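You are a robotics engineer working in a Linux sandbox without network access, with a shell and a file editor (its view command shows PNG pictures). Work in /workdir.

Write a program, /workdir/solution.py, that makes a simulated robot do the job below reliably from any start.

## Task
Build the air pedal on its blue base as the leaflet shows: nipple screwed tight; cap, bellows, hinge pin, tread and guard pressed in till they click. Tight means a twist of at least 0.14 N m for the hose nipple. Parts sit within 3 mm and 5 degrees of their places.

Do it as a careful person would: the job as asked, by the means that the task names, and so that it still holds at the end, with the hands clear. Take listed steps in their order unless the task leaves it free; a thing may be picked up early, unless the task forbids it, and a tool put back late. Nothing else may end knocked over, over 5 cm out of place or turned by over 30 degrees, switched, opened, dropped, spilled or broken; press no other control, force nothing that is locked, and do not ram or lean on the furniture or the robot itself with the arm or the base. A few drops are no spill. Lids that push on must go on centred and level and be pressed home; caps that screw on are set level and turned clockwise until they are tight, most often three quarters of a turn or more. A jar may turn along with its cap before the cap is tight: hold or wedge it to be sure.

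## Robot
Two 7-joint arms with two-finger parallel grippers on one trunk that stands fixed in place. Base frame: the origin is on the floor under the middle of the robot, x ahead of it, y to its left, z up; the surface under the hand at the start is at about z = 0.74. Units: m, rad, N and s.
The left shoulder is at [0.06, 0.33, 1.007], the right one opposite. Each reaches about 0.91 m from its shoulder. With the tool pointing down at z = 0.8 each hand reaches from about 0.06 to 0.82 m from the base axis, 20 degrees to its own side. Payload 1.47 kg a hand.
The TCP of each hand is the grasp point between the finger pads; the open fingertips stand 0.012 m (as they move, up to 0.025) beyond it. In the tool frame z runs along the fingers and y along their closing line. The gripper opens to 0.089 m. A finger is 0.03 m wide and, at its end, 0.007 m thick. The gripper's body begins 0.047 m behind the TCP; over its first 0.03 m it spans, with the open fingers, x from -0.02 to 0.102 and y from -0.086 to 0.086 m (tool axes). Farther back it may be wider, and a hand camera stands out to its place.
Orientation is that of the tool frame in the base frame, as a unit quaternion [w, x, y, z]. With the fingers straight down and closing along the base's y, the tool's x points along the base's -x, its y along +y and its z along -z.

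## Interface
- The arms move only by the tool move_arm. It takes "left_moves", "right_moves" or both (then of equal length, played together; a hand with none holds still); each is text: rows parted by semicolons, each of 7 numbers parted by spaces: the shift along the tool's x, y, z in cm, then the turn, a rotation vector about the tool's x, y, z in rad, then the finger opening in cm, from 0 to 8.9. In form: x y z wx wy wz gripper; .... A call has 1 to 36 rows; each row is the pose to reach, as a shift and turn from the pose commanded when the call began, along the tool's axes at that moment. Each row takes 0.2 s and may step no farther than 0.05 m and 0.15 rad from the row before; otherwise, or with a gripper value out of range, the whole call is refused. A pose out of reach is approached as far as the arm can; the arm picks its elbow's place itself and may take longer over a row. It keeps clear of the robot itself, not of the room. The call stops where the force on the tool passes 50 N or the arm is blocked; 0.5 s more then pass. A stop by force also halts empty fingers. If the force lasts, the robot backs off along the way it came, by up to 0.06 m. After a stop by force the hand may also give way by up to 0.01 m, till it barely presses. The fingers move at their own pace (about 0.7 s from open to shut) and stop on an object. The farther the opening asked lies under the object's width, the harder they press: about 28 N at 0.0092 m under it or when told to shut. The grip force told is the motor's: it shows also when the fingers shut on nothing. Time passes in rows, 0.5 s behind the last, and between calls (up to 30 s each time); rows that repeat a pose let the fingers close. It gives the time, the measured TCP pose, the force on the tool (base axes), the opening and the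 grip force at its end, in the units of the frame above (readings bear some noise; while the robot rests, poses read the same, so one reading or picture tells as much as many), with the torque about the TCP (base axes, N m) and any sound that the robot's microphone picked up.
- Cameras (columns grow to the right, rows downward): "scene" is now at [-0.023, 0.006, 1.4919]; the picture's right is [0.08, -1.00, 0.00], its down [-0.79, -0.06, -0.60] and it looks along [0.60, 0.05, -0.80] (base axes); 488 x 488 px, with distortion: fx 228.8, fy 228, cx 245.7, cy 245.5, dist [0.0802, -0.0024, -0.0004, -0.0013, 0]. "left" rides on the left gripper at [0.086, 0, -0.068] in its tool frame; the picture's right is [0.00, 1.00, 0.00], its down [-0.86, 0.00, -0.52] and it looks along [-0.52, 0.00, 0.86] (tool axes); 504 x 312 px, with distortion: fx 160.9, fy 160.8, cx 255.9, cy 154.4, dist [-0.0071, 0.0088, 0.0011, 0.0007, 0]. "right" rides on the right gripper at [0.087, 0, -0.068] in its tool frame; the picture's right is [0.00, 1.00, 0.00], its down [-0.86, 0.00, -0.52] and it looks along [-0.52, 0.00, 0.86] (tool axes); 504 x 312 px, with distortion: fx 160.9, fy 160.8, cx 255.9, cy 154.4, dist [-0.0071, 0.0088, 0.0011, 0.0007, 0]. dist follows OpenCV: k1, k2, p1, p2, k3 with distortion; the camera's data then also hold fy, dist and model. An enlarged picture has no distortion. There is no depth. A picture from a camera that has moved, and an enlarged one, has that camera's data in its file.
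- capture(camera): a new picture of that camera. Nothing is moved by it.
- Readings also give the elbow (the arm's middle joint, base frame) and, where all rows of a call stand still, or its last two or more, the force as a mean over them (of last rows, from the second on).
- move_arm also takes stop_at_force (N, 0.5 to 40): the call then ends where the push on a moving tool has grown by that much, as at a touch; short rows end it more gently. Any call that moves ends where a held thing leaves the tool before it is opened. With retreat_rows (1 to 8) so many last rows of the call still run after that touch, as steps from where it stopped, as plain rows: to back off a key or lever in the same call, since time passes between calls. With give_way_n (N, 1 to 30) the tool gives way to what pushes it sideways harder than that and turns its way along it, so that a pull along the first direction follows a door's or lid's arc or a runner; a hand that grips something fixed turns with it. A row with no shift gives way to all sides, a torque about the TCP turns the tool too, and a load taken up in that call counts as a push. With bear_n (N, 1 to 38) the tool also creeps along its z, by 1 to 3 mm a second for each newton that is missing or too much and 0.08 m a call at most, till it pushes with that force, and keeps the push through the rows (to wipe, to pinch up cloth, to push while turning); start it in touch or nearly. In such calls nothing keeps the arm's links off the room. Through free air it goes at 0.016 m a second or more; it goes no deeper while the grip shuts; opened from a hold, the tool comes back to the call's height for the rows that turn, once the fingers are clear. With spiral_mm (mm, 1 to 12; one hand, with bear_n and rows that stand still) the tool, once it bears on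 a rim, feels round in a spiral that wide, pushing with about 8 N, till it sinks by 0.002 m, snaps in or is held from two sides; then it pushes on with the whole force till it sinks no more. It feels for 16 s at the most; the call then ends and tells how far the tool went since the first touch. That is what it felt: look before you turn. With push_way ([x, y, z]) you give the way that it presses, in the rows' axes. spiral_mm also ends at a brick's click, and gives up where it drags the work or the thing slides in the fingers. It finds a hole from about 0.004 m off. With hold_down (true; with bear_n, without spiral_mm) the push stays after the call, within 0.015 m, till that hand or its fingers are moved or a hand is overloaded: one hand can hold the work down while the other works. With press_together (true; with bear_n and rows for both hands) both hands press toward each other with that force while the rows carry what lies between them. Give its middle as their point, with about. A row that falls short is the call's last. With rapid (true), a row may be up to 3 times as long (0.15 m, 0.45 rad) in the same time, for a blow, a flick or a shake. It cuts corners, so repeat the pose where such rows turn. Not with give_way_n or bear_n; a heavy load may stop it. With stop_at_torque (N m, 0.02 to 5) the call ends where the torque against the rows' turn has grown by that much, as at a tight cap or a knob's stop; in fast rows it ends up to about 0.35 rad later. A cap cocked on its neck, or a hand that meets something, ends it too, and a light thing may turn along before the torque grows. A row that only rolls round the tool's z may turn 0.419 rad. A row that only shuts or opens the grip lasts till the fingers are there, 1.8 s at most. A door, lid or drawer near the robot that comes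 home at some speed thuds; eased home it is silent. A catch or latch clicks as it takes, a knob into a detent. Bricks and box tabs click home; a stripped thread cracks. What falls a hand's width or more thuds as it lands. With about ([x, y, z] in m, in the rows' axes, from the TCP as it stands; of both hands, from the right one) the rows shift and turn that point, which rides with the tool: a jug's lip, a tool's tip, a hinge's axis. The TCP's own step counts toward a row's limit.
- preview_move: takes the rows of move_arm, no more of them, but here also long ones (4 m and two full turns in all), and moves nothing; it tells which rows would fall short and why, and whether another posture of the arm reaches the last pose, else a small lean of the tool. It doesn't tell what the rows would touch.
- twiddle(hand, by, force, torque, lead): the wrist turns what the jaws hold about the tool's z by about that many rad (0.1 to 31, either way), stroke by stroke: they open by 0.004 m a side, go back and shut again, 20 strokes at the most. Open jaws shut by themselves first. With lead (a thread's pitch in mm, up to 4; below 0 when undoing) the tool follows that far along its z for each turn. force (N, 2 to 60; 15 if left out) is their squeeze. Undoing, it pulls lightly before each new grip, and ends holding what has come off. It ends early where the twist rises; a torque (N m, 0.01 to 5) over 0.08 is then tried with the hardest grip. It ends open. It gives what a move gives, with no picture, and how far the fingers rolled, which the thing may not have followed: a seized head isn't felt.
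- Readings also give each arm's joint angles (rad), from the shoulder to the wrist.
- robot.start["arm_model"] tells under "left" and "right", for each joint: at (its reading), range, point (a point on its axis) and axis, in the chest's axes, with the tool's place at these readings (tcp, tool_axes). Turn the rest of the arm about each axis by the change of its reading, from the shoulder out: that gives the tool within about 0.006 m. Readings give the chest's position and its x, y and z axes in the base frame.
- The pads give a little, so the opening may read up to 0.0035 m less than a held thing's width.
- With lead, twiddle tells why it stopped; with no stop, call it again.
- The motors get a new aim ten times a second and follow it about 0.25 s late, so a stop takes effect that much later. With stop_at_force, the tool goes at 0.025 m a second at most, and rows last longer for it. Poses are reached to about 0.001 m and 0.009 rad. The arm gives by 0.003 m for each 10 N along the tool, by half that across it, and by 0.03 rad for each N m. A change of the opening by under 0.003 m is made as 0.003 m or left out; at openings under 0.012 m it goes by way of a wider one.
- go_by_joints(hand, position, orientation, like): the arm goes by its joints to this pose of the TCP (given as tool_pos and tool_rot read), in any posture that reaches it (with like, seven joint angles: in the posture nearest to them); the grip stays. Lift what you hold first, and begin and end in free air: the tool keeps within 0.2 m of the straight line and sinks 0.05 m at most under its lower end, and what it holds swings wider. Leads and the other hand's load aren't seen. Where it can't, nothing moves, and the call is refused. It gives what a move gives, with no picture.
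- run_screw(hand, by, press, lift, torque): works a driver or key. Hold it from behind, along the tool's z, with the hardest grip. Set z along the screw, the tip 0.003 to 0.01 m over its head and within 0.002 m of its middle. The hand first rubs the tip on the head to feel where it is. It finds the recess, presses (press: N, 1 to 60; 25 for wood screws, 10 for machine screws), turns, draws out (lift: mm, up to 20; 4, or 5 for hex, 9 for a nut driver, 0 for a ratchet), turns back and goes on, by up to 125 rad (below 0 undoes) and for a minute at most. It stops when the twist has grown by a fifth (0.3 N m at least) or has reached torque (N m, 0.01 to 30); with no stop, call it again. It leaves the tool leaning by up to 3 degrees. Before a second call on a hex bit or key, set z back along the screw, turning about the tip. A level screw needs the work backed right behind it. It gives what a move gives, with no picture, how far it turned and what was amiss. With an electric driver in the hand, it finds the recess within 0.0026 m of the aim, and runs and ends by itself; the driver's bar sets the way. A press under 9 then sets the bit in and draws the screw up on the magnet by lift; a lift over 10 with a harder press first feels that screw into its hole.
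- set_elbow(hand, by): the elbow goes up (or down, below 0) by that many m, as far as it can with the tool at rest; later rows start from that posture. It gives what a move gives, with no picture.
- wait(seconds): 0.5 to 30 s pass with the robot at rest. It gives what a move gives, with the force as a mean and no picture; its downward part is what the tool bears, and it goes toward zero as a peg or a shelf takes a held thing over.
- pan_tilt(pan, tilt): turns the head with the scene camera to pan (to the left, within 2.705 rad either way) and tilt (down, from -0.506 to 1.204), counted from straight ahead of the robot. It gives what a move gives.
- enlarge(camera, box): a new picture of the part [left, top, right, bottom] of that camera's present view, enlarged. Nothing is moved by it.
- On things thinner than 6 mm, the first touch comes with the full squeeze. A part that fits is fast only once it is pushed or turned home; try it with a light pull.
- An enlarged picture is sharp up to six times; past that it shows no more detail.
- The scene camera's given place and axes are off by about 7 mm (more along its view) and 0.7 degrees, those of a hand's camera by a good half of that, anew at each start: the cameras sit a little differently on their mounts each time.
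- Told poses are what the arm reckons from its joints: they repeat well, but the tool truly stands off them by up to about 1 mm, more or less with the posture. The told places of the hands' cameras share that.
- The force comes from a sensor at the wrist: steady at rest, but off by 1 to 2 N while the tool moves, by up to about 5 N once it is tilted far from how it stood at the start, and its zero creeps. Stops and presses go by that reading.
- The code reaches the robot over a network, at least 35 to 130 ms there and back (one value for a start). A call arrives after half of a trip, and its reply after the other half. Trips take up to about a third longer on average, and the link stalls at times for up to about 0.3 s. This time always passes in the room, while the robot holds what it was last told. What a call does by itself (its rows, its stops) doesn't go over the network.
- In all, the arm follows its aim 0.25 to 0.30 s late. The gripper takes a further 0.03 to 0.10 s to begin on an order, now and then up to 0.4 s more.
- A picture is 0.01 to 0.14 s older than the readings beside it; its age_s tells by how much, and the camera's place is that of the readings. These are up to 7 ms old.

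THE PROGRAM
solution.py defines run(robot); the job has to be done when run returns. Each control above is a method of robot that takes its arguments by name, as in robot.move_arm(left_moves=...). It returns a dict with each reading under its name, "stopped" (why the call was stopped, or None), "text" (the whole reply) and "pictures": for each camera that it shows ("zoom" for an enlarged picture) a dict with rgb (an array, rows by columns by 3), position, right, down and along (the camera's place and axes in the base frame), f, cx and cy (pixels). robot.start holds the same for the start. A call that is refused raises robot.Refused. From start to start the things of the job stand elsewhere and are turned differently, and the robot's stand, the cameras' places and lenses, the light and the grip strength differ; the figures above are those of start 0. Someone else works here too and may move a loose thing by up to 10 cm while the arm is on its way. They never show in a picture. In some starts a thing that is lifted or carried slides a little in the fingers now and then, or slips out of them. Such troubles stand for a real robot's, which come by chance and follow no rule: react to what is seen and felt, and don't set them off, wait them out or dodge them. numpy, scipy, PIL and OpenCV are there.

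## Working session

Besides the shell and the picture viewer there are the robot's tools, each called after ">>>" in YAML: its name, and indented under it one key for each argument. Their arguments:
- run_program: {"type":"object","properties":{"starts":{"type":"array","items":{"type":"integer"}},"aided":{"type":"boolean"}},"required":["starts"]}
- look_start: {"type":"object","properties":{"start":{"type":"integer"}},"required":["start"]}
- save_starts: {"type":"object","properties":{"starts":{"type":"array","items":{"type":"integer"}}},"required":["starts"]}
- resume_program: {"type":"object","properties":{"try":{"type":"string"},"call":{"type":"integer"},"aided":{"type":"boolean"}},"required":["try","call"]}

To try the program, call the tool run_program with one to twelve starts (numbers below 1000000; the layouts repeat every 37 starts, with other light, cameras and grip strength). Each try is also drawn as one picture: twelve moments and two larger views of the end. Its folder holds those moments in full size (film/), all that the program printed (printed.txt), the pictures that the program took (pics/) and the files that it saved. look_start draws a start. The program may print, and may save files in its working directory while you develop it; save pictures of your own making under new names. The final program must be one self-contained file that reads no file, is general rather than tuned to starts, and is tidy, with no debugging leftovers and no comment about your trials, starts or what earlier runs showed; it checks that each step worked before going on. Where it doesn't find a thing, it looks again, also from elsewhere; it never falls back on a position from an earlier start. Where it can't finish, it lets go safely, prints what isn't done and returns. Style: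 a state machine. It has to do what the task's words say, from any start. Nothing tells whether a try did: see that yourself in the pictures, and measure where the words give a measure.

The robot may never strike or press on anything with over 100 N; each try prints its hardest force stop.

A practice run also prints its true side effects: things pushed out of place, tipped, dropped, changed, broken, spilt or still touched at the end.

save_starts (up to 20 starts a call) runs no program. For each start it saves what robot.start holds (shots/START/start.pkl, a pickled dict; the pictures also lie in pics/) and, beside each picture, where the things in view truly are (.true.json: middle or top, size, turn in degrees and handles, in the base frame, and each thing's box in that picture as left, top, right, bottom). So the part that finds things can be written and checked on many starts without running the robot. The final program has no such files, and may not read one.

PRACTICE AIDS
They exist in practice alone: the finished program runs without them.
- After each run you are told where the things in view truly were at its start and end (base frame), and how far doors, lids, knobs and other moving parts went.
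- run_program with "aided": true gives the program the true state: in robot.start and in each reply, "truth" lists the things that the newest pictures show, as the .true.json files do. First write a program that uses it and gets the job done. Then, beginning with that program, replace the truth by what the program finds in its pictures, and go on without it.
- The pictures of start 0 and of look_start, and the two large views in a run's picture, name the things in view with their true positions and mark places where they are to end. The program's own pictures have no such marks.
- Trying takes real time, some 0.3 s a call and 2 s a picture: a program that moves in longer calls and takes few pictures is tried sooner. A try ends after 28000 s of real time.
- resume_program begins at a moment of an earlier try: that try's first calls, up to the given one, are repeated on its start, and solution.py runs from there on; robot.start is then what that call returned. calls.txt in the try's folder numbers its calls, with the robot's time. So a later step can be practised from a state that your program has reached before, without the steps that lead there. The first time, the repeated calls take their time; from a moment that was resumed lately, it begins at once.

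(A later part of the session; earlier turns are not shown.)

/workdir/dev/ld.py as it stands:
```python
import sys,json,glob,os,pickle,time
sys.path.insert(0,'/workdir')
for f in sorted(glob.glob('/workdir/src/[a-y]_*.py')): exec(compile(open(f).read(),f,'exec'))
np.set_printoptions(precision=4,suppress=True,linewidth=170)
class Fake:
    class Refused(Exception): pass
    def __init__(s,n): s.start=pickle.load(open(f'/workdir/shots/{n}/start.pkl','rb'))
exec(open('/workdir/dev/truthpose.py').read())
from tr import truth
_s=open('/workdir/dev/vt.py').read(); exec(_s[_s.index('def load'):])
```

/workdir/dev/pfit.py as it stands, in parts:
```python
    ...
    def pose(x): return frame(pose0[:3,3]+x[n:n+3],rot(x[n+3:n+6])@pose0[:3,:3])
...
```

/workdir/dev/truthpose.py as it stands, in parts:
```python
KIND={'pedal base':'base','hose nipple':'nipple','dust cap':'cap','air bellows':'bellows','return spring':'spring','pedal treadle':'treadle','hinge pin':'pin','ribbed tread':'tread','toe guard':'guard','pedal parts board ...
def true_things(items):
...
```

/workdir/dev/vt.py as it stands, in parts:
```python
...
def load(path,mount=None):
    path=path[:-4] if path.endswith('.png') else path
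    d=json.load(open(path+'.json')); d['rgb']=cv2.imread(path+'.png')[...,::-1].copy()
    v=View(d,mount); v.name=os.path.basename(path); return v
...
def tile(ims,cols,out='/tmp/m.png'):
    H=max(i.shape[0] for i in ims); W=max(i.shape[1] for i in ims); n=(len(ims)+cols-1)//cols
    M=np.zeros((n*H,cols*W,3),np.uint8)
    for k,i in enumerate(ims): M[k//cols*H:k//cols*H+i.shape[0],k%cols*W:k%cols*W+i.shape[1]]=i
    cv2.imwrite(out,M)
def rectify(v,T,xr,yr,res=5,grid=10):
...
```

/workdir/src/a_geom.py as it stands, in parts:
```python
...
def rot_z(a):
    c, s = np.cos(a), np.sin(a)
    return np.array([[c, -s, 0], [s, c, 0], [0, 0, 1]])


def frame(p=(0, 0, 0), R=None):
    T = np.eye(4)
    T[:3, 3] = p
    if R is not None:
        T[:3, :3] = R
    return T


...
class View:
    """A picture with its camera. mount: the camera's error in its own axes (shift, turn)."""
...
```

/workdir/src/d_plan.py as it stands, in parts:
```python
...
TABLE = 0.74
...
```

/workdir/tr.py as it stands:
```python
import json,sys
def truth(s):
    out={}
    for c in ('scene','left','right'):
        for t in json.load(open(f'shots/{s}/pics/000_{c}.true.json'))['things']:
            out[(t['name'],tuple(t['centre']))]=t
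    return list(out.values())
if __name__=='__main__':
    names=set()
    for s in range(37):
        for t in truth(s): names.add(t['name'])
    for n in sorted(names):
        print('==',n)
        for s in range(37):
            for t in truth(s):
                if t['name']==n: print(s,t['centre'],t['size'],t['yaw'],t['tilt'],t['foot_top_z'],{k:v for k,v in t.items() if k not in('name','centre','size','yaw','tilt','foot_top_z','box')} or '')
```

>>> run_program:
  starts: [3701,3702,3707,3710,3712,3717,3721,3723,3728,3733,3709,3736]
  aided: true

```text
start 3701: the program ran to its end; ended at 102 s after 63 calls; force stops 0; side effects: none; picture: runs/032_start3701/film.png
truly, at the start (base frame, m): return spring middle [0.543, -0.086, 0.748], turned -112.0 degrees; return spring middle [0.753, 0.052, 0.755], turned -57.0 degrees; pedal treadle middle [0.69, 0.241, 0.753], turned 165.0 degrees; hose nipple middle [0.472, -0.138, 0.752], turned 104.0 degrees; dust cap middle [0.662, -0.303, 0.747], turned -131.0 degrees; air bellows middle [0.431, -0.032, 0.755], turned 11.0 degrees; hinge pin middle [0.586, -0.12, 0.757], turned -99.0 degrees; ribbed tread middle [0.526, 0.307, 0.752], turned -19.0 degrees; toe guard middle [0.71, 0.373, 0.765], turned -175.0 degrees; tread rest middle [0.491, 0.25, 0.748], turned -96.0 degrees; pedal parts board middle [0.609, -0.142, 0.75], turned -113.0 degrees; pedal base middle [0.594, 0.05, 0.763], turned -90.0 degrees; green motor wire middle [0.576, -0.459, 0.748]; shaft cap middle [0.532, 0.514, 0.756], turned -90.0 degrees
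truly, at the end (base frame, m): return spring middle [0.543, -0.086, 0.748], turned -112.0 degrees; return spring middle [0.753, 0.052, 0.755], turned -57.0 degrees; pedal treadle middle [0.69, 0.241, 0.753], turned 165.0 degrees; hose nipple middle [0.472, -0.138, 0.752], turned 104.0 degrees; dust cap middle [0.662, -0.303, 0.747], turned -131.0 degrees; air bellows middle [0.431, -0.032, 0.755], turned 11.0 degrees; hinge pin middle [0.586, -0.12, 0.757], turned -99.0 degrees; ribbed tread middle [0.526, 0.307, 0.752], turned -19.0 degrees; toe guard middle [0.71, 0.373, 0.765], turned -175.0 degrees; motor armature middle [0.66, 0.53, 0.854], turned -90.0 degrees; armature block middle [0.66, 0.53, 0.77], turned -90.0 degrees; shaft cap middle [0.532, 0.514, 0.756], turned -90.0 degrees; brush bracket middle [0.66, 0.65, 0.767], turned -90.0 degrees; bracket rest middle [0.66, 0.65, 0.754], turned -90.0 degrees; shaft collar middle [0.532, 0.568, 0.756], turned -90.0 degrees; green spade terminal middle [0.509, -0.536, 0.743], turned -180.0 degrees

start 3702: the program ran to its end; ended at 116 s after 65 calls; force stops 0; side effects: none; picture: runs/032_start3702/film.png
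truly, at the start (base frame, m): return spring middle [0.54, -0.325, 0.755], turned -31.0 degrees; return spring middle [0.567, -0.153, 0.755], turned 53.0 degrees; pedal treadle middle [0.718, 0.07, 0.753], turned -93.0 degrees; hose nipple middle [0.642, -0.25, 0.752], turned -172.0 degrees; dust cap middle [0.672, -0.387, 0.747], turned 13.0 degrees; air bellows middle [0.524, 0.0, 0.755], turned 77.0 degrees; hinge pin middle [0.735, -0.201, 0.757], turned -73.0 degrees; ribbed tread middle [0.493, 0.144, 0.753], turned 71.0 degrees; toe guard middle [0.84, 0.204, 0.765], turned 44.0 degrees; tread rest middle [0.565, 0.136, 0.748], turned -78.0 degrees; green motor wire middle [0.676, -0.559, 0.748]
truly, at the end (base frame, m): return spring middle [0.54, -0.325, 0.755], turned -31.0 degrees; return spring middle [0.567, -0.153, 0.755], turned 53.0 degrees; pedal treadle middle [0.718, 0.07, 0.753], turned -93.0 degrees; hose nipple middle [0.642, -0.25, 0.752], turned -172.0 degrees; dust cap middle [0.672, -0.387, 0.747], turned 13.0 degrees; air bellows middle [0.524, 0.0, 0.755], turned 77.0 degrees; hinge pin middle [0.735, -0.201, 0.757], turned -73.0 degrees; ribbed tread middle [0.493, 0.144, 0.753], turned 71.0 degrees; toe guard middle [0.84, 0.204, 0.765], turned 44.0 degrees; motor armature middle [0.76, 0.43, 0.854], turned -90.0 degrees; tread rest middle [0.565, 0.136, 0.748], turned -78.0 degrees; armature block middle [0.76, 0.43, 0.77], turned -90.0 degrees; pedal base middle [0.694, -0.05, 0.763], turned -90.0 degrees; shaft cap middle [0.632, 0.414, 0.756], turned -90.0 degrees; leaflet middle [0.954, -0.103, 0.873], turned -86.0 degrees; shaft collar middle [0.632, 0.468, 0.756], turned -90.0 degrees

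start 3707: the program ran to its end; ended at 97 s after 61 calls; force stops 0; side effects: none; picture: runs/032_start3707/film.png
truly, at the start (base frame, m): return spring middle [0.691, -0.166, 0.755], turned 18.0 degrees; return spring middle [0.839, -0.291, 0.755], turned 26.0 degrees; pedal treadle middle [0.701, 0.097, 0.753], turned -26.0 degrees; hose nipple middle [0.56, -0.248, 0.752], turned -16.0 degrees; dust cap middle [0.556, -0.361, 0.747], turned -137.0 degrees; air bellows middle [0.424, 0.163, 0.755], turned -34.0 degrees; hinge pin middle [0.629, -0.267, 0.757], turned -79.0 degrees; ribbed tread middle [0.588, 0.18, 0.758], turned -178.0 degrees; toe guard middle [0.719, 0.246, 0.765], turned -80.0 degrees; carbon brush middle [0.47, 0.564, 0.756], turned -85.0 degrees; cooling fan middle [0.405, 0.55, 0.746], turned -90.0 degrees; carbon brush middle [0.47, 0.491, 0.756], turned -95.0 degrees; belt pulley middle [0.403, 0.455, 0.749], turned -90.0 degrees; ball bearing middle [0.532, 0.576, 0.759], turned -90.0 degrees; ball bearing middle [0.532, 0.522, 0.759], turned -90.0 degrees; bearing board middle [0.5, 0.495, 0.75], turned -90.0 degrees
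truly, at the end (base frame, m): return spring middle [0.691, -0.166, 0.755], turned 18.0 degrees; return spring middle [0.839, -0.291, 0.755], turned 26.0 degrees; pedal treadle middle [0.701, 0.097, 0.753], turned -26.0 degrees; hose nipple middle [0.56, -0.248, 0.752], turned -16.0 degrees; dust cap middle [0.556, -0.361, 0.747], turned -137.0 degrees; air bellows middle [0.424, 0.163, 0.755], turned -34.0 degrees; hinge pin middle [0.629, -0.267, 0.757], turned -79.0 degrees; ribbed tread middle [0.588, 0.18, 0.758], turned -178.0 degrees; toe guard middle [0.719, 0.246, 0.765], turned -80.0 degrees; motor armature middle [0.66, 0.43, 0.854], turned -90.0 degrees; armature block middle [0.66, 0.43, 0.77], turned -90.0 degrees; tread rest middle [0.55, 0.186, 0.748], turned -62.0 degrees; shaft cap middle [0.532, 0.414, 0.756], turned -90.0 degrees; shaft collar middle [0.532, 0.468, 0.756], turned -90.0 degrees; brush bracket middle [0.66, 0.55, 0.767], turned -90.0 degrees; bracket rest middle [0.66, 0.55, 0.754], turned -90.0 degrees

start 3710: the program ran to its end; ended at 93 s after 54 calls; force stops 0; side effects: none; picture: runs/032_start3710/film.png
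truly, at the start (base frame, m): return spring middle [0.477, -0.14, 0.755], turned -47.0 degrees; return spring middle [0.633, -0.326, 0.755], turned 95.0 degrees; pedal treadle middle [0.856, 0.223, 0.753], turned 101.0 degrees; hose nipple middle [0.677, -0.253, 0.752], turned 80.0 degrees; dust cap middle [0.543, -0.301, 0.747], turned -173.0 degrees; air bellows middle [0.709, 0.088, 0.755], turned 127.0 degrees; hinge pin middle [0.729, -0.269, 0.757], turned -81.0 degrees; ribbed tread middle [0.636, 0.191, 0.753], turned -157.0 degrees; toe guard middle [0.458, 0.01, 0.765], turned -163.0 degrees; tread rest middle [0.57, 0.208, 0.748], turned -113.0 degrees
truly, at the end (base frame, m): return spring middle [0.477, -0.14, 0.755], turned -47.0 degrees; return spring middle [0.633, -0.326, 0.755], turned 95.0 degrees; pedal treadle middle [0.856, 0.223, 0.753], turned 101.0 degrees; hose nipple middle [0.677, -0.253, 0.752], turned 80.0 degrees; dust cap middle [0.543, -0.301, 0.747], turned -173.0 degrees; air bellows middle [0.709, 0.088, 0.755], turned 127.0 degrees; hinge pin middle [0.729, -0.269, 0.757], turned -81.0 degrees; ribbed tread middle [0.636, 0.191, 0.753], turned -157.0 degrees; toe guard middle [0.458, 0.01, 0.765], turned -163.0 degrees; tread rest middle [0.57, 0.208, 0.748], turned -113.0 degrees; shaft cap middle [0.632, 0.414, 0.756], turned -90.0 degrees; pedal base middle [0.694, -0.05, 0.763], turned -90.0 degrees; motor armature middle [0.76, 0.43, 0.854], turned -90.0 degrees; armature block middle [0.76, 0.43, 0.77], turned -90.0 degrees; shaft collar middle [0.632, 0.468, 0.756], turned -90.0 degrees; belt pulley middle [0.503, 0.455, 0.749], turned -90.0 degrees
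no hold treadle

start 3712: the program ran to its end; ended at 96 s after 57 calls; force stops 0; side effects: none; picture: runs/032_start3712/film.png
truly, at the start (base frame, m): return spring middle [0.464, -0.318, 0.755], turned -120.0 degrees; return spring middle [0.522, -0.213, 0.755], turned 57.0 degrees; pedal treadle middle [0.706, 0.124, 0.753], turned -108.0 degrees; hose nipple middle [0.746, -0.201, 0.752], turned 148.0 degrees; dust cap middle [0.729, -0.097, 0.747], turned 113.0 degrees; air bellows middle [0.412, 0.005, 0.755], turned 150.0 degrees; hinge pin middle [0.644, -0.231, 0.757], turned -78.0 degrees; ribbed tread middle [0.512, 0.216, 0.759], turned -156.0 degrees; toe guard middle [0.733, 0.254, 0.765], turned -100.0 degrees; tread rest middle [0.547, 0.221, 0.748], turned -74.0 degrees; pedal base middle [0.644, 0.0, 0.763], turned -90.0 degrees; pedal parts board middle [0.674, -0.243, 0.75], turned -92.0 degrees
truly, at the end (base frame, m): return spring middle [0.464, -0.318, 0.755], turned -120.0 degrees; return spring middle [0.522, -0.213, 0.755], turned 57.0 degrees; pedal treadle middle [0.706, 0.124, 0.753], turned -108.0 degrees; hose nipple middle [0.746, -0.201, 0.752], turned 148.0 degrees; dust cap middle [0.729, -0.097, 0.747], turned 113.0 degrees; air bellows middle [0.412, 0.005, 0.755], turned 150.0 degrees; hinge pin middle [0.644, -0.231, 0.757], turned -78.0 degrees; ribbed tread middle [0.512, 0.216, 0.759], turned -156.0 degrees; toe guard middle [0.733, 0.254, 0.765], turned -100.0 degrees; motor armature middle [0.71, 0.48, 0.854], turned -90.0 degrees; armature block middle [0.71, 0.48, 0.77], turned -90.0 degrees; tread rest middle [0.547, 0.221, 0.748], turned -74.0 degrees; shaft cap middle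 [0.582, 0.464, 0.756], turned -90.0 degrees; shaft collar middle [0.582, 0.518, 0.756], turned -90.0 degrees; bearing board middle [0.55, 0.545, 0.75], turned -90.0 degrees; ball bearing middle [0.582, 0.572, 0.759], turned -90.0 degrees
no hold nipple

start 3717: the program ran to its end; ended at 109 s after 68 calls; force stops 0; side effects: none; picture: runs/032_start3717/film.png
truly, at the start (base frame, m): return spring middle [0.475, -0.091, 0.755], turned 62.0 degrees; return spring middle [0.582, -0.068, 0.755], turned 112.0 degrees; pedal treadle middle [0.661, 0.204, 0.753], turned 26.0 degrees; hose nipple middle [0.608, -0.305, 0.752], turned -98.0 degrees; dust cap middle [0.686, -0.066, 0.747], turned -85.0 degrees; air bellows middle [0.491, 0.161, 0.755], turned -75.0 degrees; hinge pin middle [0.659, -0.161, 0.757], turned -81.0 degrees; ribbed tread middle [0.438, 0.277, 0.757], turned 136.0 degrees; toe guard middle [0.698, 0.368, 0.765], turned -174.0 degrees; tread rest middle [0.484, 0.272, 0.748], turned -68.0 degrees; pedal base middle [0.594, 0.05, 0.763], turned -90.0 degrees; pedal parts board middle [0.689, -0.172, 0.75], turned -91.0 degrees; green motor wire middle [0.576, -0.459, 0.748]; shaft cap middle [0.532, 0.514, 0.756], turned -90.0 degrees
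truly, at the end (base frame, m): return spring middle [0.475, -0.091, 0.755], turned 62.0 degrees; return spring middle [0.582, -0.068, 0.755], turned 112.0 degrees; pedal treadle middle [0.661, 0.204, 0.753], turned 26.0 degrees; hose nipple middle [0.608, -0.305, 0.752], turned -98.0 degrees; air bellows middle [0.491, 0.161, 0.755], turned -75.0 degrees; hinge pin middle [0.659, -0.161, 0.757], turned -81.0 degrees; ribbed tread middle [0.438, 0.277, 0.757], turned 136.0 degrees; toe guard middle [0.698, 0.368, 0.765], turned -174.0 degrees; motor armature middle [0.66, 0.53, 0.854], turned -90.0 degrees; armature block middle [0.66, 0.53, 0.77], turned -90.0 degrees; shaft cap middle [0.532, 0.514, 0.756], turned -90.0 degrees; brush bracket middle [0.66, 0.65, 0.767], turned -90.0 degrees; leaflet middle [0.872, 0.11, 0.873], turned -90.0 degrees; shaft collar middle [0.532, 0.568, 0.756], turned -90.0 degrees; green spade terminal middle [0.509, -0.536, 0.743], turned -180.0 degrees; bracket rest middle [0.66, 0.65, 0.754], turned -90.0 degrees

start 3721: the program ran to its end; ended at 87 s after 51 calls; force stops 0; side effects: none; picture: runs/032_start3721/film.png
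truly, at the start (base frame, m): return spring middle [0.609, -0.197, 0.755], turned 58.0 degrees; return spring middle [0.537, -0.463, 0.755], turned -176.0 degrees; pedal treadle middle [0.635, 0.035, 0.753], turned -85.0 degrees; hose nipple middle [0.487, -0.402, 0.752], turned -12.0 degrees; dust cap middle [0.662, -0.465, 0.747], turned 22.0 degrees; air bellows middle [0.406, 0.063, 0.755], turned -153.0 degrees; hinge pin middle [0.59, -0.306, 0.757], turned -70.0 degrees; ribbed tread middle [0.801, 0.064, 0.746], turned 135.0 degrees; toe guard middle [0.658, 0.194, 0.788], turned -58.0 degrees; pedal parts board middle [0.621, -0.312, 0.75], turned -80.0 degrees; tread rest middle [0.54, 0.135, 0.748], turned -90.0 degrees; pedal base middle [0.594, -0.1, 0.763], turned -90.0 degrees; green motor wire middle [0.576, -0.609, 0.748]; black motor wire middle [0.598, -0.625, 0.75]; leaflet middle [0.841, -0.224, 0.873], turned -89.0 degrees; bench motor cord middle [0.751, -0.509, 0.753]
truly, at the end (base frame, m): return spring middle [0.609, -0.197, 0.755], turned 58.0 degrees; return spring middle [0.537, -0.463, 0.755], turned -176.0 degrees; pedal treadle middle [0.635, 0.035, 0.753], turned -85.0 degrees; hose nipple middle [0.487, -0.402, 0.752], turned -12.0 degrees; dust cap middle [0.662, -0.465, 0.747], turned 22.0 degrees; air bellows middle [0.406, 0.063, 0.755], turned -153.0 degrees; hinge pin middle [0.59, -0.306, 0.757], turned -70.0 degrees; ribbed tread middle [0.801, 0.064, 0.746], turned 135.0 degrees; toe guard middle [0.658, 0.194, 0.788], turned -58.0 degrees; motor armature middle [0.66, 0.38, 0.854], turned -90.0 degrees; tread rest middle [0.54, 0.135, 0.748], turned -90.0 degrees; armature block middle [0.66, 0.38, 0.77], turned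 -90.0 degrees; shaft cap middle [0.532, 0.364, 0.756], turned -90.0 degrees; shaft collar middle [0.532, 0.418, 0.756], turned -90.0 degrees; pedal base middle [0.594, -0.1, 0.763], turned -90.0 degrees; brush bracket middle [0.66, 0.5, 0.767], turned -90.0 degrees
no hold cap
no hold tread

start 3723: the program ran to its end; ended at 99 s after 63 calls; force stops 0; side effects: none; picture: runs/032_start3723/film.png
truly, at the start (base frame, m): return spring middle [0.393, 0.0, 0.755], turned -65.0 degrees; return spring middle [0.496, -0.343, 0.755], turned -159.0 degrees; pedal treadle middle [0.631, 0.174, 0.753], turned 3.0 degrees; hose nipple middle [0.735, -0.089, 0.752], turned 154.0 degrees; dust cap middle [0.5, -0.222, 0.747], turned 66.0 degrees; air bellows middle [0.402, -0.137, 0.755], turned 80.0 degrees; hinge pin middle [0.57, -0.24, 0.757], turned -69.0 degrees; ribbed tread middle [0.475, 0.168, 0.757], turned -10.0 degrees; toe guard middle [0.746, 0.24, 0.765], turned 142.0 degrees; pedal base middle [0.594, -0.05, 0.763], turned -90.0 degrees; pedal parts board middle [0.602, -0.246, 0.75], turned -80.0 degrees; tread rest middle [0.494, 0.146, 0.748], turned -85.0 degrees; shaft cap middle [0.532, 0.414, 0.756], turned -90.0 degrees; motor armature middle [0.66, 0.43, 0.854], turned -90.0 degrees; belt pulley middle [0.403, 0.455, 0.749], turned -90.0 degrees; shaft collar middle [0.532, 0.468, 0.756], turned -90.0 degrees
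truly, at the end (base frame, m): return spring middle [0.393, 0.0, 0.755], turned -65.0 degrees; return spring middle [0.496, -0.343, 0.755], turned -159.0 degrees; pedal treadle middle [0.631, 0.174, 0.753], turned 3.0 degrees; hose nipple middle [0.735, -0.089, 0.752], turned 154.0 degrees; dust cap middle [0.5, -0.222, 0.747], turned 66.0 degrees; air bellows middle [0.402, -0.137, 0.755], turned 80.0 degrees; hinge pin middle [0.57, -0.24, 0.757], turned -69.0 degrees; ribbed tread middle [0.475, 0.168, 0.757], turned -10.0 degrees; toe guard middle [0.746, 0.24, 0.765], turned 142.0 degrees; motor armature middle [0.66, 0.43, 0.854], turned -90.0 degrees; armature block middle [0.66, 0.43, 0.77], turned -90.0 degrees; shaft cap middle [0.532, 0.414, 0.756], turned -90.0 degrees; tread rest middle [0.494, 0.146, 0.748], turned -85.0 degrees; shaft collar middle [0.532, 0.468, 0.756], turned -90.0 degrees; brush bracket middle [0.66, 0.55, 0.767], turned -90.0 degrees; bracket rest middle [0.66, 0.55, 0.754], turned -90.0 degrees

start 3728: the program ran to its end; ended at 112 s after 64 calls; force stops 0; side effects: none; picture: runs/032_start3728/film.png
truly, at the start (base frame, m): return spring middle [0.401, -0.23, 0.755], turned 44.0 degrees; return spring middle [0.729, -0.1, 0.755], turned 161.0 degrees; pedal treadle middle [0.726, 0.405, 0.753], turned 111.0 degrees; hose nipple middle [0.562, -0.253, 0.752], turned 103.0 degrees; dust cap middle [0.504, -0.136, 0.747], turned -65.0 degrees; air bellows middle [0.449, -0.091, 0.755], turned -110.0 degrees; hinge pin middle [0.612, -0.107, 0.757], turned -81.0 degrees; ribbed tread middle [0.412, 0.066, 0.746], turned 7.0 degrees; toe guard middle [0.503, 0.447, 0.765], turned -28.0 degrees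; tread rest middle [0.54, 0.335, 0.748], turned -90.0 degrees; pedal base middle [0.594, 0.1, 0.763], turned -90.0 degrees; pedal parts board middle [0.642, -0.118, 0.75], turned -91.0 degrees; shaft cap middle [0.532, 0.564, 0.756], turned -90.0 degrees; motor armature middle [0.66, 0.58, 0.854], turned -90.0 degrees; belt pulley middle [0.403, 0.605, 0.749], turned -90.0 degrees; green motor wire middle [0.576, -0.409, 0.748]
truly, at the end (base frame, m): return spring middle [0.401, -0.23, 0.755], turned 44.0 degrees; return spring middle [0.729, -0.1, 0.755], turned 161.0 degrees; pedal treadle middle [0.726, 0.405, 0.753], turned 111.0 degrees; hose nipple middle [0.562, -0.253, 0.752], turned 103.0 degrees; dust cap middle [0.504, -0.136, 0.747], turned -65.0 degrees; air bellows middle [0.449, -0.091, 0.755], turned -110.0 degrees; hinge pin middle [0.612, -0.107, 0.757], turned -81.0 degrees; ribbed tread middle [0.412, 0.066, 0.746], turned 7.0 degrees; toe guard middle [0.503, 0.447, 0.765], turned -28.0 degrees; tread rest middle [0.54, 0.335, 0.748], turned -90.0 degrees; shaft cap middle [0.532, 0.564, 0.756], turned -90.0 degrees; motor armature middle [0.66, 0.58, 0.854], turned -90.0 degrees; shaft collar middle [0.532, 0.618, 0.756], turned -90.0 degrees; armature block middle [0.66, 0.58, 0.77], turned -90.0 degrees; belt pulley middle [0.403, 0.605, 0.749], turned -90.0 degrees; carbon brush middle [0.47, 0.641, 0.756], turned -95.0 degrees

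start 3733: the program ran to its end; ended at 117 s after 67 calls; force stops 0; side effects: none; picture: runs/032_start3733/film.png
truly, at the start (base frame, m): return spring middle [0.784, -0.266, 0.755], turned -158.0 degrees; return spring middle [0.728, 0.119, 0.755], turned -149.0 degrees; pedal treadle middle [0.667, 0.189, 0.753], turned 97.0 degrees; hose nipple middle [0.681, -0.142, 0.761], turned 151.0 degrees; dust cap middle [0.404, -0.065, 0.747], turned -54.0 degrees; air bellows middle [0.413, 0.063, 0.755], turned 22.0 degrees; hinge pin middle [0.613, -0.125, 0.757], turned -87.0 degrees; ribbed tread middle [0.381, 0.251, 0.746], turned 170.0 degrees; toe guard middle [0.682, 0.335, 0.765], turned 133.0 degrees; tread rest middle [0.54, 0.285, 0.748], turned -90.0 degrees; pedal base middle [0.594, 0.05, 0.763], turned -90.0 degrees; shaft cap middle [0.532, 0.514, 0.756], turned -90.0 degrees; motor armature middle [0.66, 0.53, 0.854], turned -90.0 degrees; pedal parts board middle [0.645, -0.129, 0.75], turned -76.0 degrees; belt pulley middle [0.403, 0.555, 0.749], turned -90.0 degrees; shaft collar middle [0.532, 0.568, 0.756], turned -90.0 degrees
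truly, at the end (base frame, m): return spring middle [0.784, -0.266, 0.755], turned -158.0 degrees; return spring middle [0.728, 0.119, 0.755], turned -149.0 degrees; pedal treadle middle [0.667, 0.189, 0.753], turned 97.0 degrees; hose nipple middle [0.681, -0.142, 0.761], turned 151.0 degrees; dust cap middle [0.404, -0.065, 0.747], turned -54.0 degrees; air bellows middle [0.413, 0.063, 0.755], turned 22.0 degrees; hinge pin middle [0.613, -0.125, 0.757], turned -87.0 degrees; ribbed tread middle [0.381, 0.251, 0.746], turned 170.0 degrees; toe guard middle [0.682, 0.335, 0.765], turned 133.0 degrees; motor armature middle [0.66, 0.53, 0.854], turned -90.0 degrees; armature block middle [0.66, 0.53, 0.77], turned -90.0 degrees; tread rest middle [0.54, 0.285, 0.748], turned -90.0 degrees; shaft cap middle [0.532, 0.514, 0.756], turned -90.0 degrees; shaft collar middle [0.532, 0.568, 0.756], turned -90.0 degrees; brush bracket middle [0.66, 0.65, 0.767], turned -90.0 degrees; bracket rest middle [0.66, 0.65, 0.754], turned -90.0 degrees
no hold nipple

start 3709: the program ran to its end; ended at 101 s after 62 calls; force stops 0; side effects: none; picture: runs/032_start3709/film.png
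truly, at the start (base frame, m): return spring middle [0.641, -0.342, 0.755], turned -114.0 degrees; return spring middle [0.492, -0.104, 0.755], turned -117.0 degrees; pedal treadle middle [0.546, 0.317, 0.753], turned 89.0 degrees; hose nipple middle [0.481, -0.269, 0.752], turned -28.0 degrees; dust cap middle [0.427, -0.066, 0.747], turned 65.0 degrees; air bellows middle [0.767, 0.326, 0.755], turned 122.0 degrees; hinge pin middle [0.632, -0.182, 0.757], turned -70.0 degrees; ribbed tread middle [0.672, 0.225, 0.746], turned -160.0 degrees; toe guard middle [0.43, 0.041, 0.765], turned -100.0 degrees; tread rest middle [0.54, 0.235, 0.748], turned -90.0 degrees; pedal base middle [0.594, 0.0, 0.763], turned -90.0 degrees; pedal parts board middle [0.664, -0.188, 0.75], turned -80.0 degrees; shaft cap middle [0.532, 0.464, 0.756], turned -90.0 degrees; motor armature middle [0.66, 0.48, 0.854], turned -90.0 degrees
truly, at the end (base frame, m): return spring middle [0.641, -0.342, 0.755], turned -114.0 degrees; return spring middle [0.492, -0.104, 0.755], turned -117.0 degrees; pedal treadle middle [0.546, 0.317, 0.753], turned 89.0 degrees; hose nipple middle [0.481, -0.269, 0.752], turned -28.0 degrees; dust cap middle [0.427, -0.066, 0.747], turned 65.0 degrees; air bellows middle [0.767, 0.326, 0.755], turned 122.0 degrees; hinge pin middle [0.632, -0.182, 0.757], turned -70.0 degrees; ribbed tread middle [0.672, 0.225, 0.746], turned -160.0 degrees; toe guard middle [0.43, 0.041, 0.765], turned -100.0 degrees; motor armature middle [0.66, 0.48, 0.854], turned -90.0 degrees; armature block middle [0.66, 0.48, 0.77], turned -90.0 degrees; tread rest middle [0.54, 0.235, 0.748], turned -90.0 degrees; shaft cap middle [0.532, 0.464, 0.756], turned -90.0 degrees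; brush bracket middle [0.66, 0.6, 0.767], turned -90.0 degrees; bracket rest middle [0.66, 0.6, 0.754], turned -90.0 degrees; shaft collar middle [0.532, 0.518, 0.756], turned -90.0 degrees

start 3736: the program ran to its end; ended at 100 s after 58 calls; force stops 0; side effects: none; picture: runs/032_start3736/film.png
truly, at the start (base frame, m): return spring middle [0.749, -0.155, 0.755], turned 173.0 degrees; return spring middle [0.547, -0.061, 0.755], turned 37.0 degrees; pedal treadle middle [0.421, 0.169, 0.753], turned 28.0 degrees; hose nipple middle [0.725, -0.273, 0.752], turned -26.0 degrees; dust cap middle [0.511, -0.084, 0.747], turned 85.0 degrees; air bellows middle [0.714, 0.212, 0.755], turned 169.0 degrees; hinge pin middle [0.618, -0.202, 0.757], turned -77.0 degrees; ribbed tread middle [0.599, 0.251, 0.752], turned 49.0 degrees; toe guard middle [0.851, 0.293, 0.765], turned 54.0 degrees; pedal parts board middle [0.648, -0.212, 0.75], turned -87.0 degrees; tread rest middle [0.604, 0.196, 0.748], turned -67.0 degrees; pedal base middle [0.594, 0.05, 0.763], turned -90.0 degrees; green motor wire middle [0.576, -0.459, 0.748]; black motor wire middle [0.598, -0.475, 0.75]; white motor wire middle [0.619, -0.49, 0.753]; bench motor cord middle [0.751, -0.359, 0.753]
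truly, at the end (base frame, m): return spring middle [0.749, -0.155, 0.755], turned 173.0 degrees; return spring middle [0.547, -0.061, 0.755], turned 37.0 degrees; pedal treadle middle [0.421, 0.169, 0.753], turned 28.0 degrees; hose nipple middle [0.725, -0.273, 0.752], turned -26.0 degrees; dust cap middle [0.511, -0.084, 0.747], turned 85.0 degrees; air bellows middle [0.714, 0.212, 0.755], turned 169.0 degrees; hinge pin middle [0.618, -0.202, 0.757], turned -77.0 degrees; ribbed tread middle [0.599, 0.251, 0.752], turned 49.0 degrees; toe guard middle [0.851, 0.293, 0.765], turned 54.0 degrees; tread rest middle [0.604, 0.196, 0.748], turned -67.0 degrees; pedal base middle [0.594, 0.05, 0.763], turned -90.0 degrees; shaft cap middle [0.532, 0.514, 0.756], turned -90.0 degrees; motor armature middle [0.66, 0.53, 0.854], turned -90.0 degrees; armature block middle [0.66, 0.53, 0.77], turned -90.0 degrees; green spade terminal middle [0.509, -0.536, 0.743], turned -180.0 degrees; black spade terminal middle [0.549, -0.536, 0.743], turned -180.0 degrees
no hold pin
no hold guard
```

```bash
cd /workdir
cat >> dev/ld.py <<'E'
def dataset(): return {int(f.split('start')[1].split('/')[0]):pickle.load(open(f,'rb')) for f in sorted(glob.glob('/workdir/runs/032_*/data.pkl'))}
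E
cat > /tmp/t.py <<'E'
exec(open('/workdir/dev/ld.py').read())
D=dataset(); ims=[]
for s in (3710,3712,3721,3736):
    for e in D[s]['log'][:3]: ims.append(np.ascontiguousarray(e['data']['rgb'][40:420,:,::-1]))
    print(s,D[s]['log'][0]['data']['f'])
tile(ims,3)
E
python3 /tmp/t.py
```

```text
3710 872.5
3712 883.4
3721 887.2
3736 886.0
```

View /tmp/m.png

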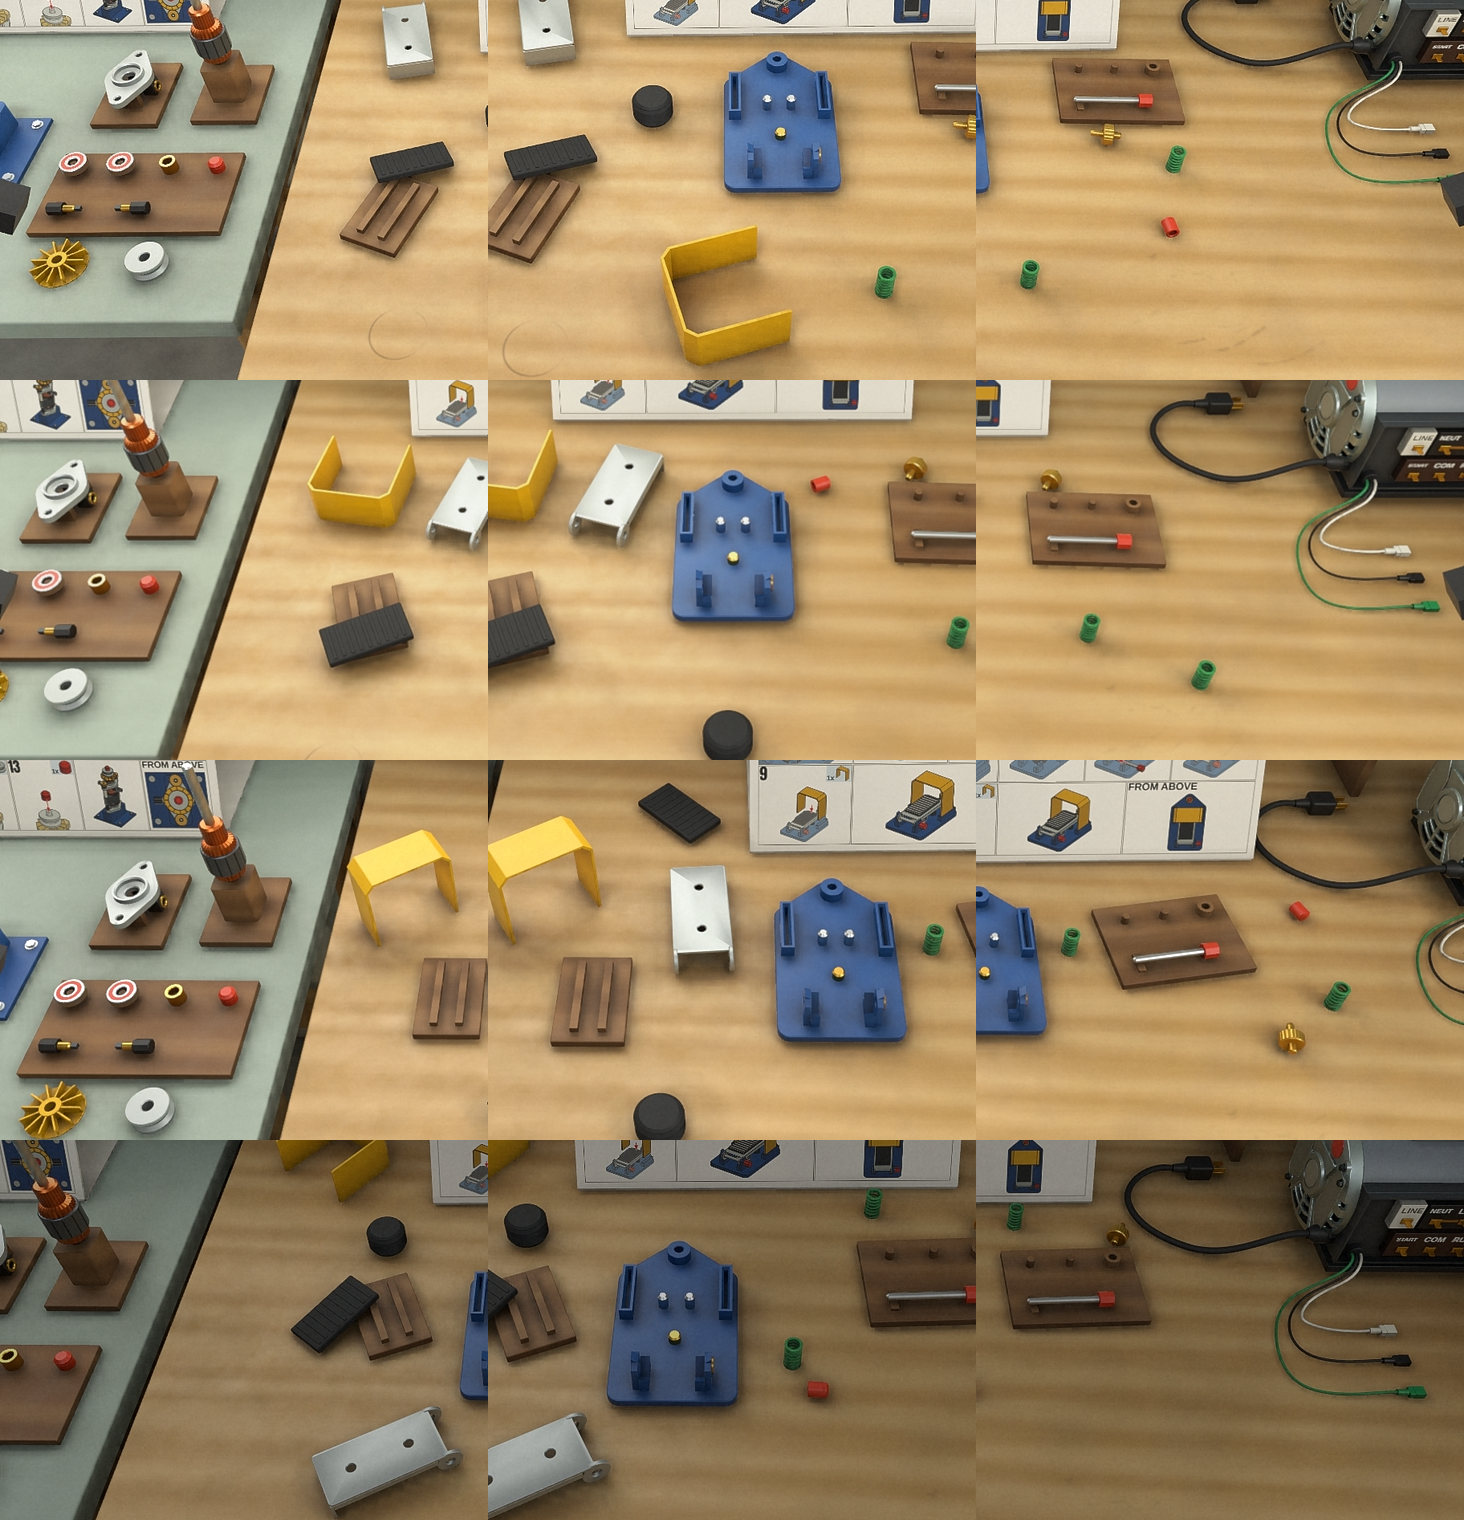

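```bash
cd /workdir; cat > /tmp/t.py <<'E'
exec(open('/workdir/dev/ld.py').read())
D=dataset(); ims=[]
for k in ('calib','nipple','cap','spring','tread','treadle','guard','pin'):
    n=0
    for s in (3701,3702,3707,3717,3723,3728,3736,3709,3710):
        es=[e for e in D[s]['log'] if e['tag']==k]
        if es and n<6: n+=1; ims.append(cv2.resize(np.ascontiguousarray(es[-n%len(es)]['data']['rgb'][::-1,::-1,::-1]),None,fx=0.5,fy=0.5,interpolation=cv2.INTER_AREA))
tile(ims,6)
E
python3 /tmp/t.py
```

```text
(no output)
```

View /tmp/m.png

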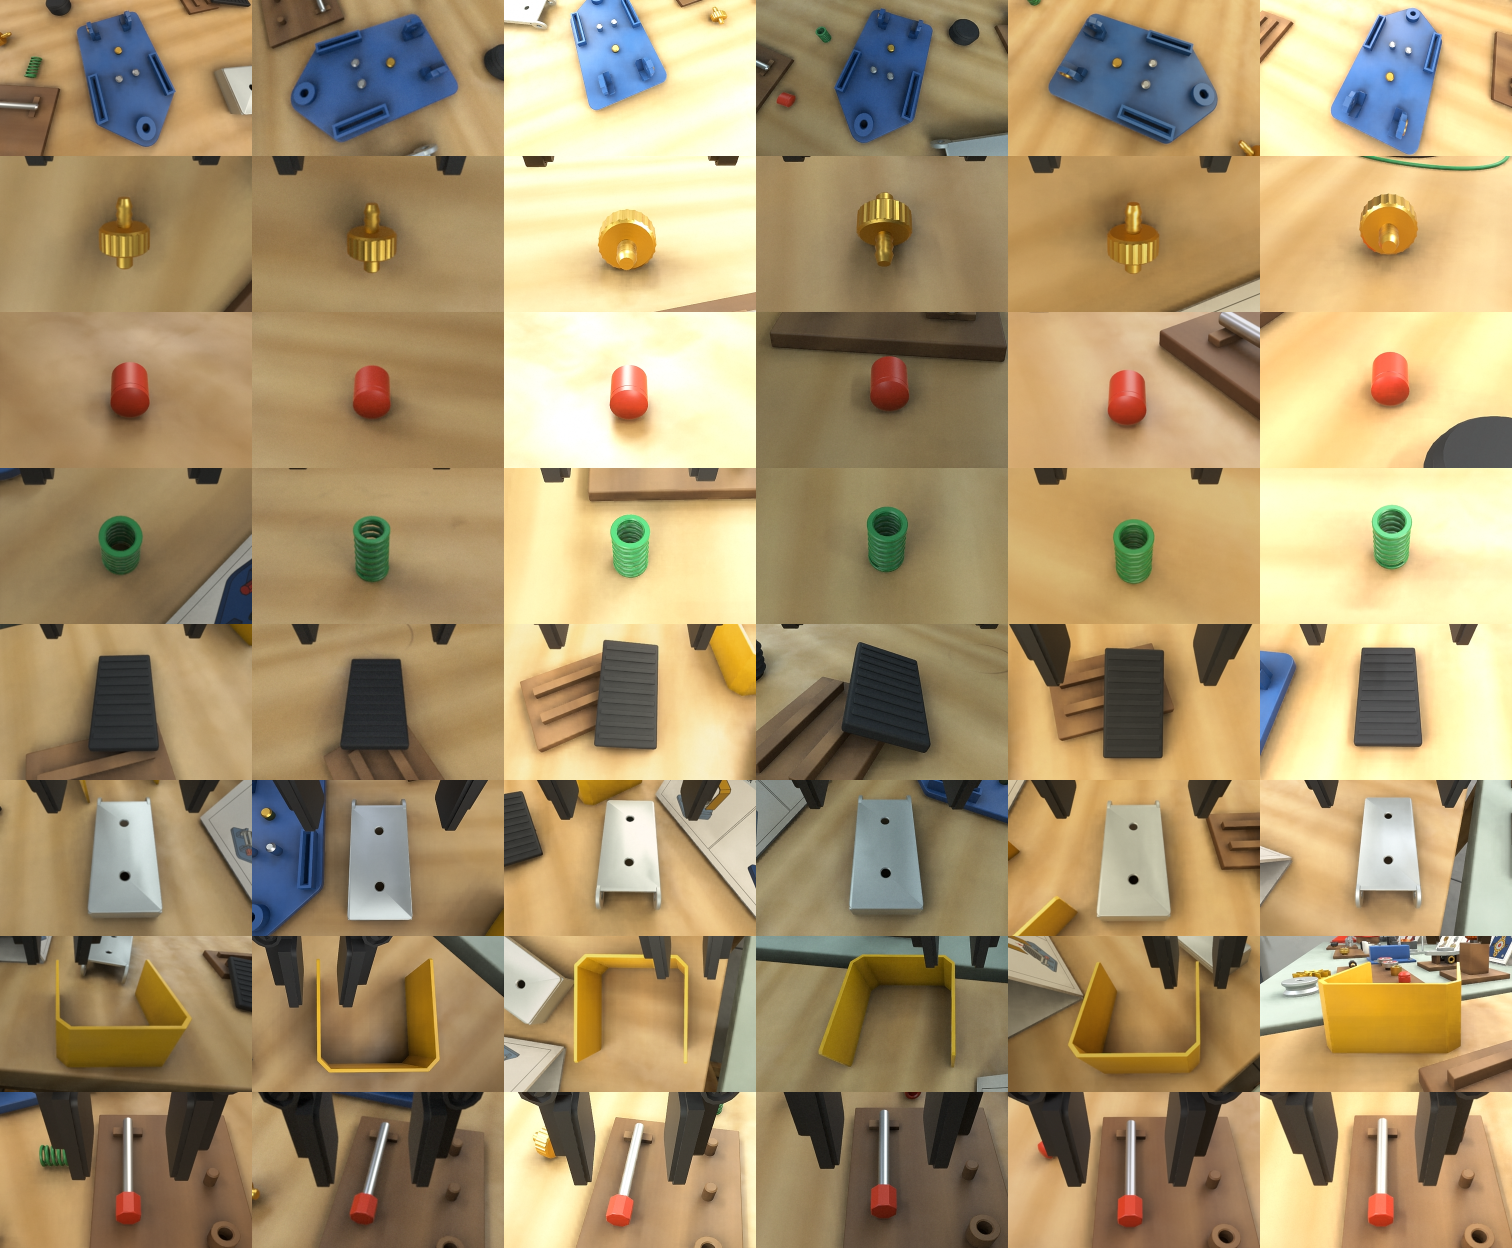

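```bash
cd /workdir; cat > /tmp/t.py <<'E'
exec(open('/workdir/dev/ld.py').read())
D=dataset()
seen={}
for s,d in D.items():
    b=[t for t in true_things(d['items']+sum([e['truth'] for e in d['log']],[])) if t.kind=='base'][0].pose[:3,3]
    for e in d['log']:
        for t in e['truth']:
            if t['name'] not in KIND or t['name'] in('tread rest','pedal parts board'):
                seen.setdefault(t['name'],set()).add((tuple(np.round((np.array(t['centre'])-b)*1000).astype(int).tolist()),tuple(np.round(np.array(t['size'])*1000).astype(int).tolist()),t['yaw'],t['tilt']))
for k,v in seen.items():
    v=sorted(v); print(k,v if k=='leaflet' else v[:1],len(v))
for k in KIND: print(k,{tuple(t['size']) for d in D.values() for t in d['items'] if t['name']==k and t['tilt'] in(0,90)}.pop())
d=D[3701]; ims=[]
for e in d['log'][:3]:
    ims.append(rectify(View(e['data']),frame((0.594,0.05,TABLE),rot_z(-np.pi/2)),(-700,-150) if len(ims)==0 else (-275,275) if len(ims)==1 else (150,700),(-300,400),0.9,50))
tile(ims,3)
E
python3 /tmp/t.py
```

```text
Traceback (most recent call last):
  File "/tmp/t.py", line 9, in <module>
    seen.setdefault(t['name'],set()).add((tuple(np.round((np.array(t['centre'])-b)*1000).astype(int).tolist()),tuple(np.round(np.array(t['size'])*1000).astype(int).tolist()),t['yaw'],t['tilt']))
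                                                                                                                                       ~^^^^^^^^
KeyError: 'size'
```

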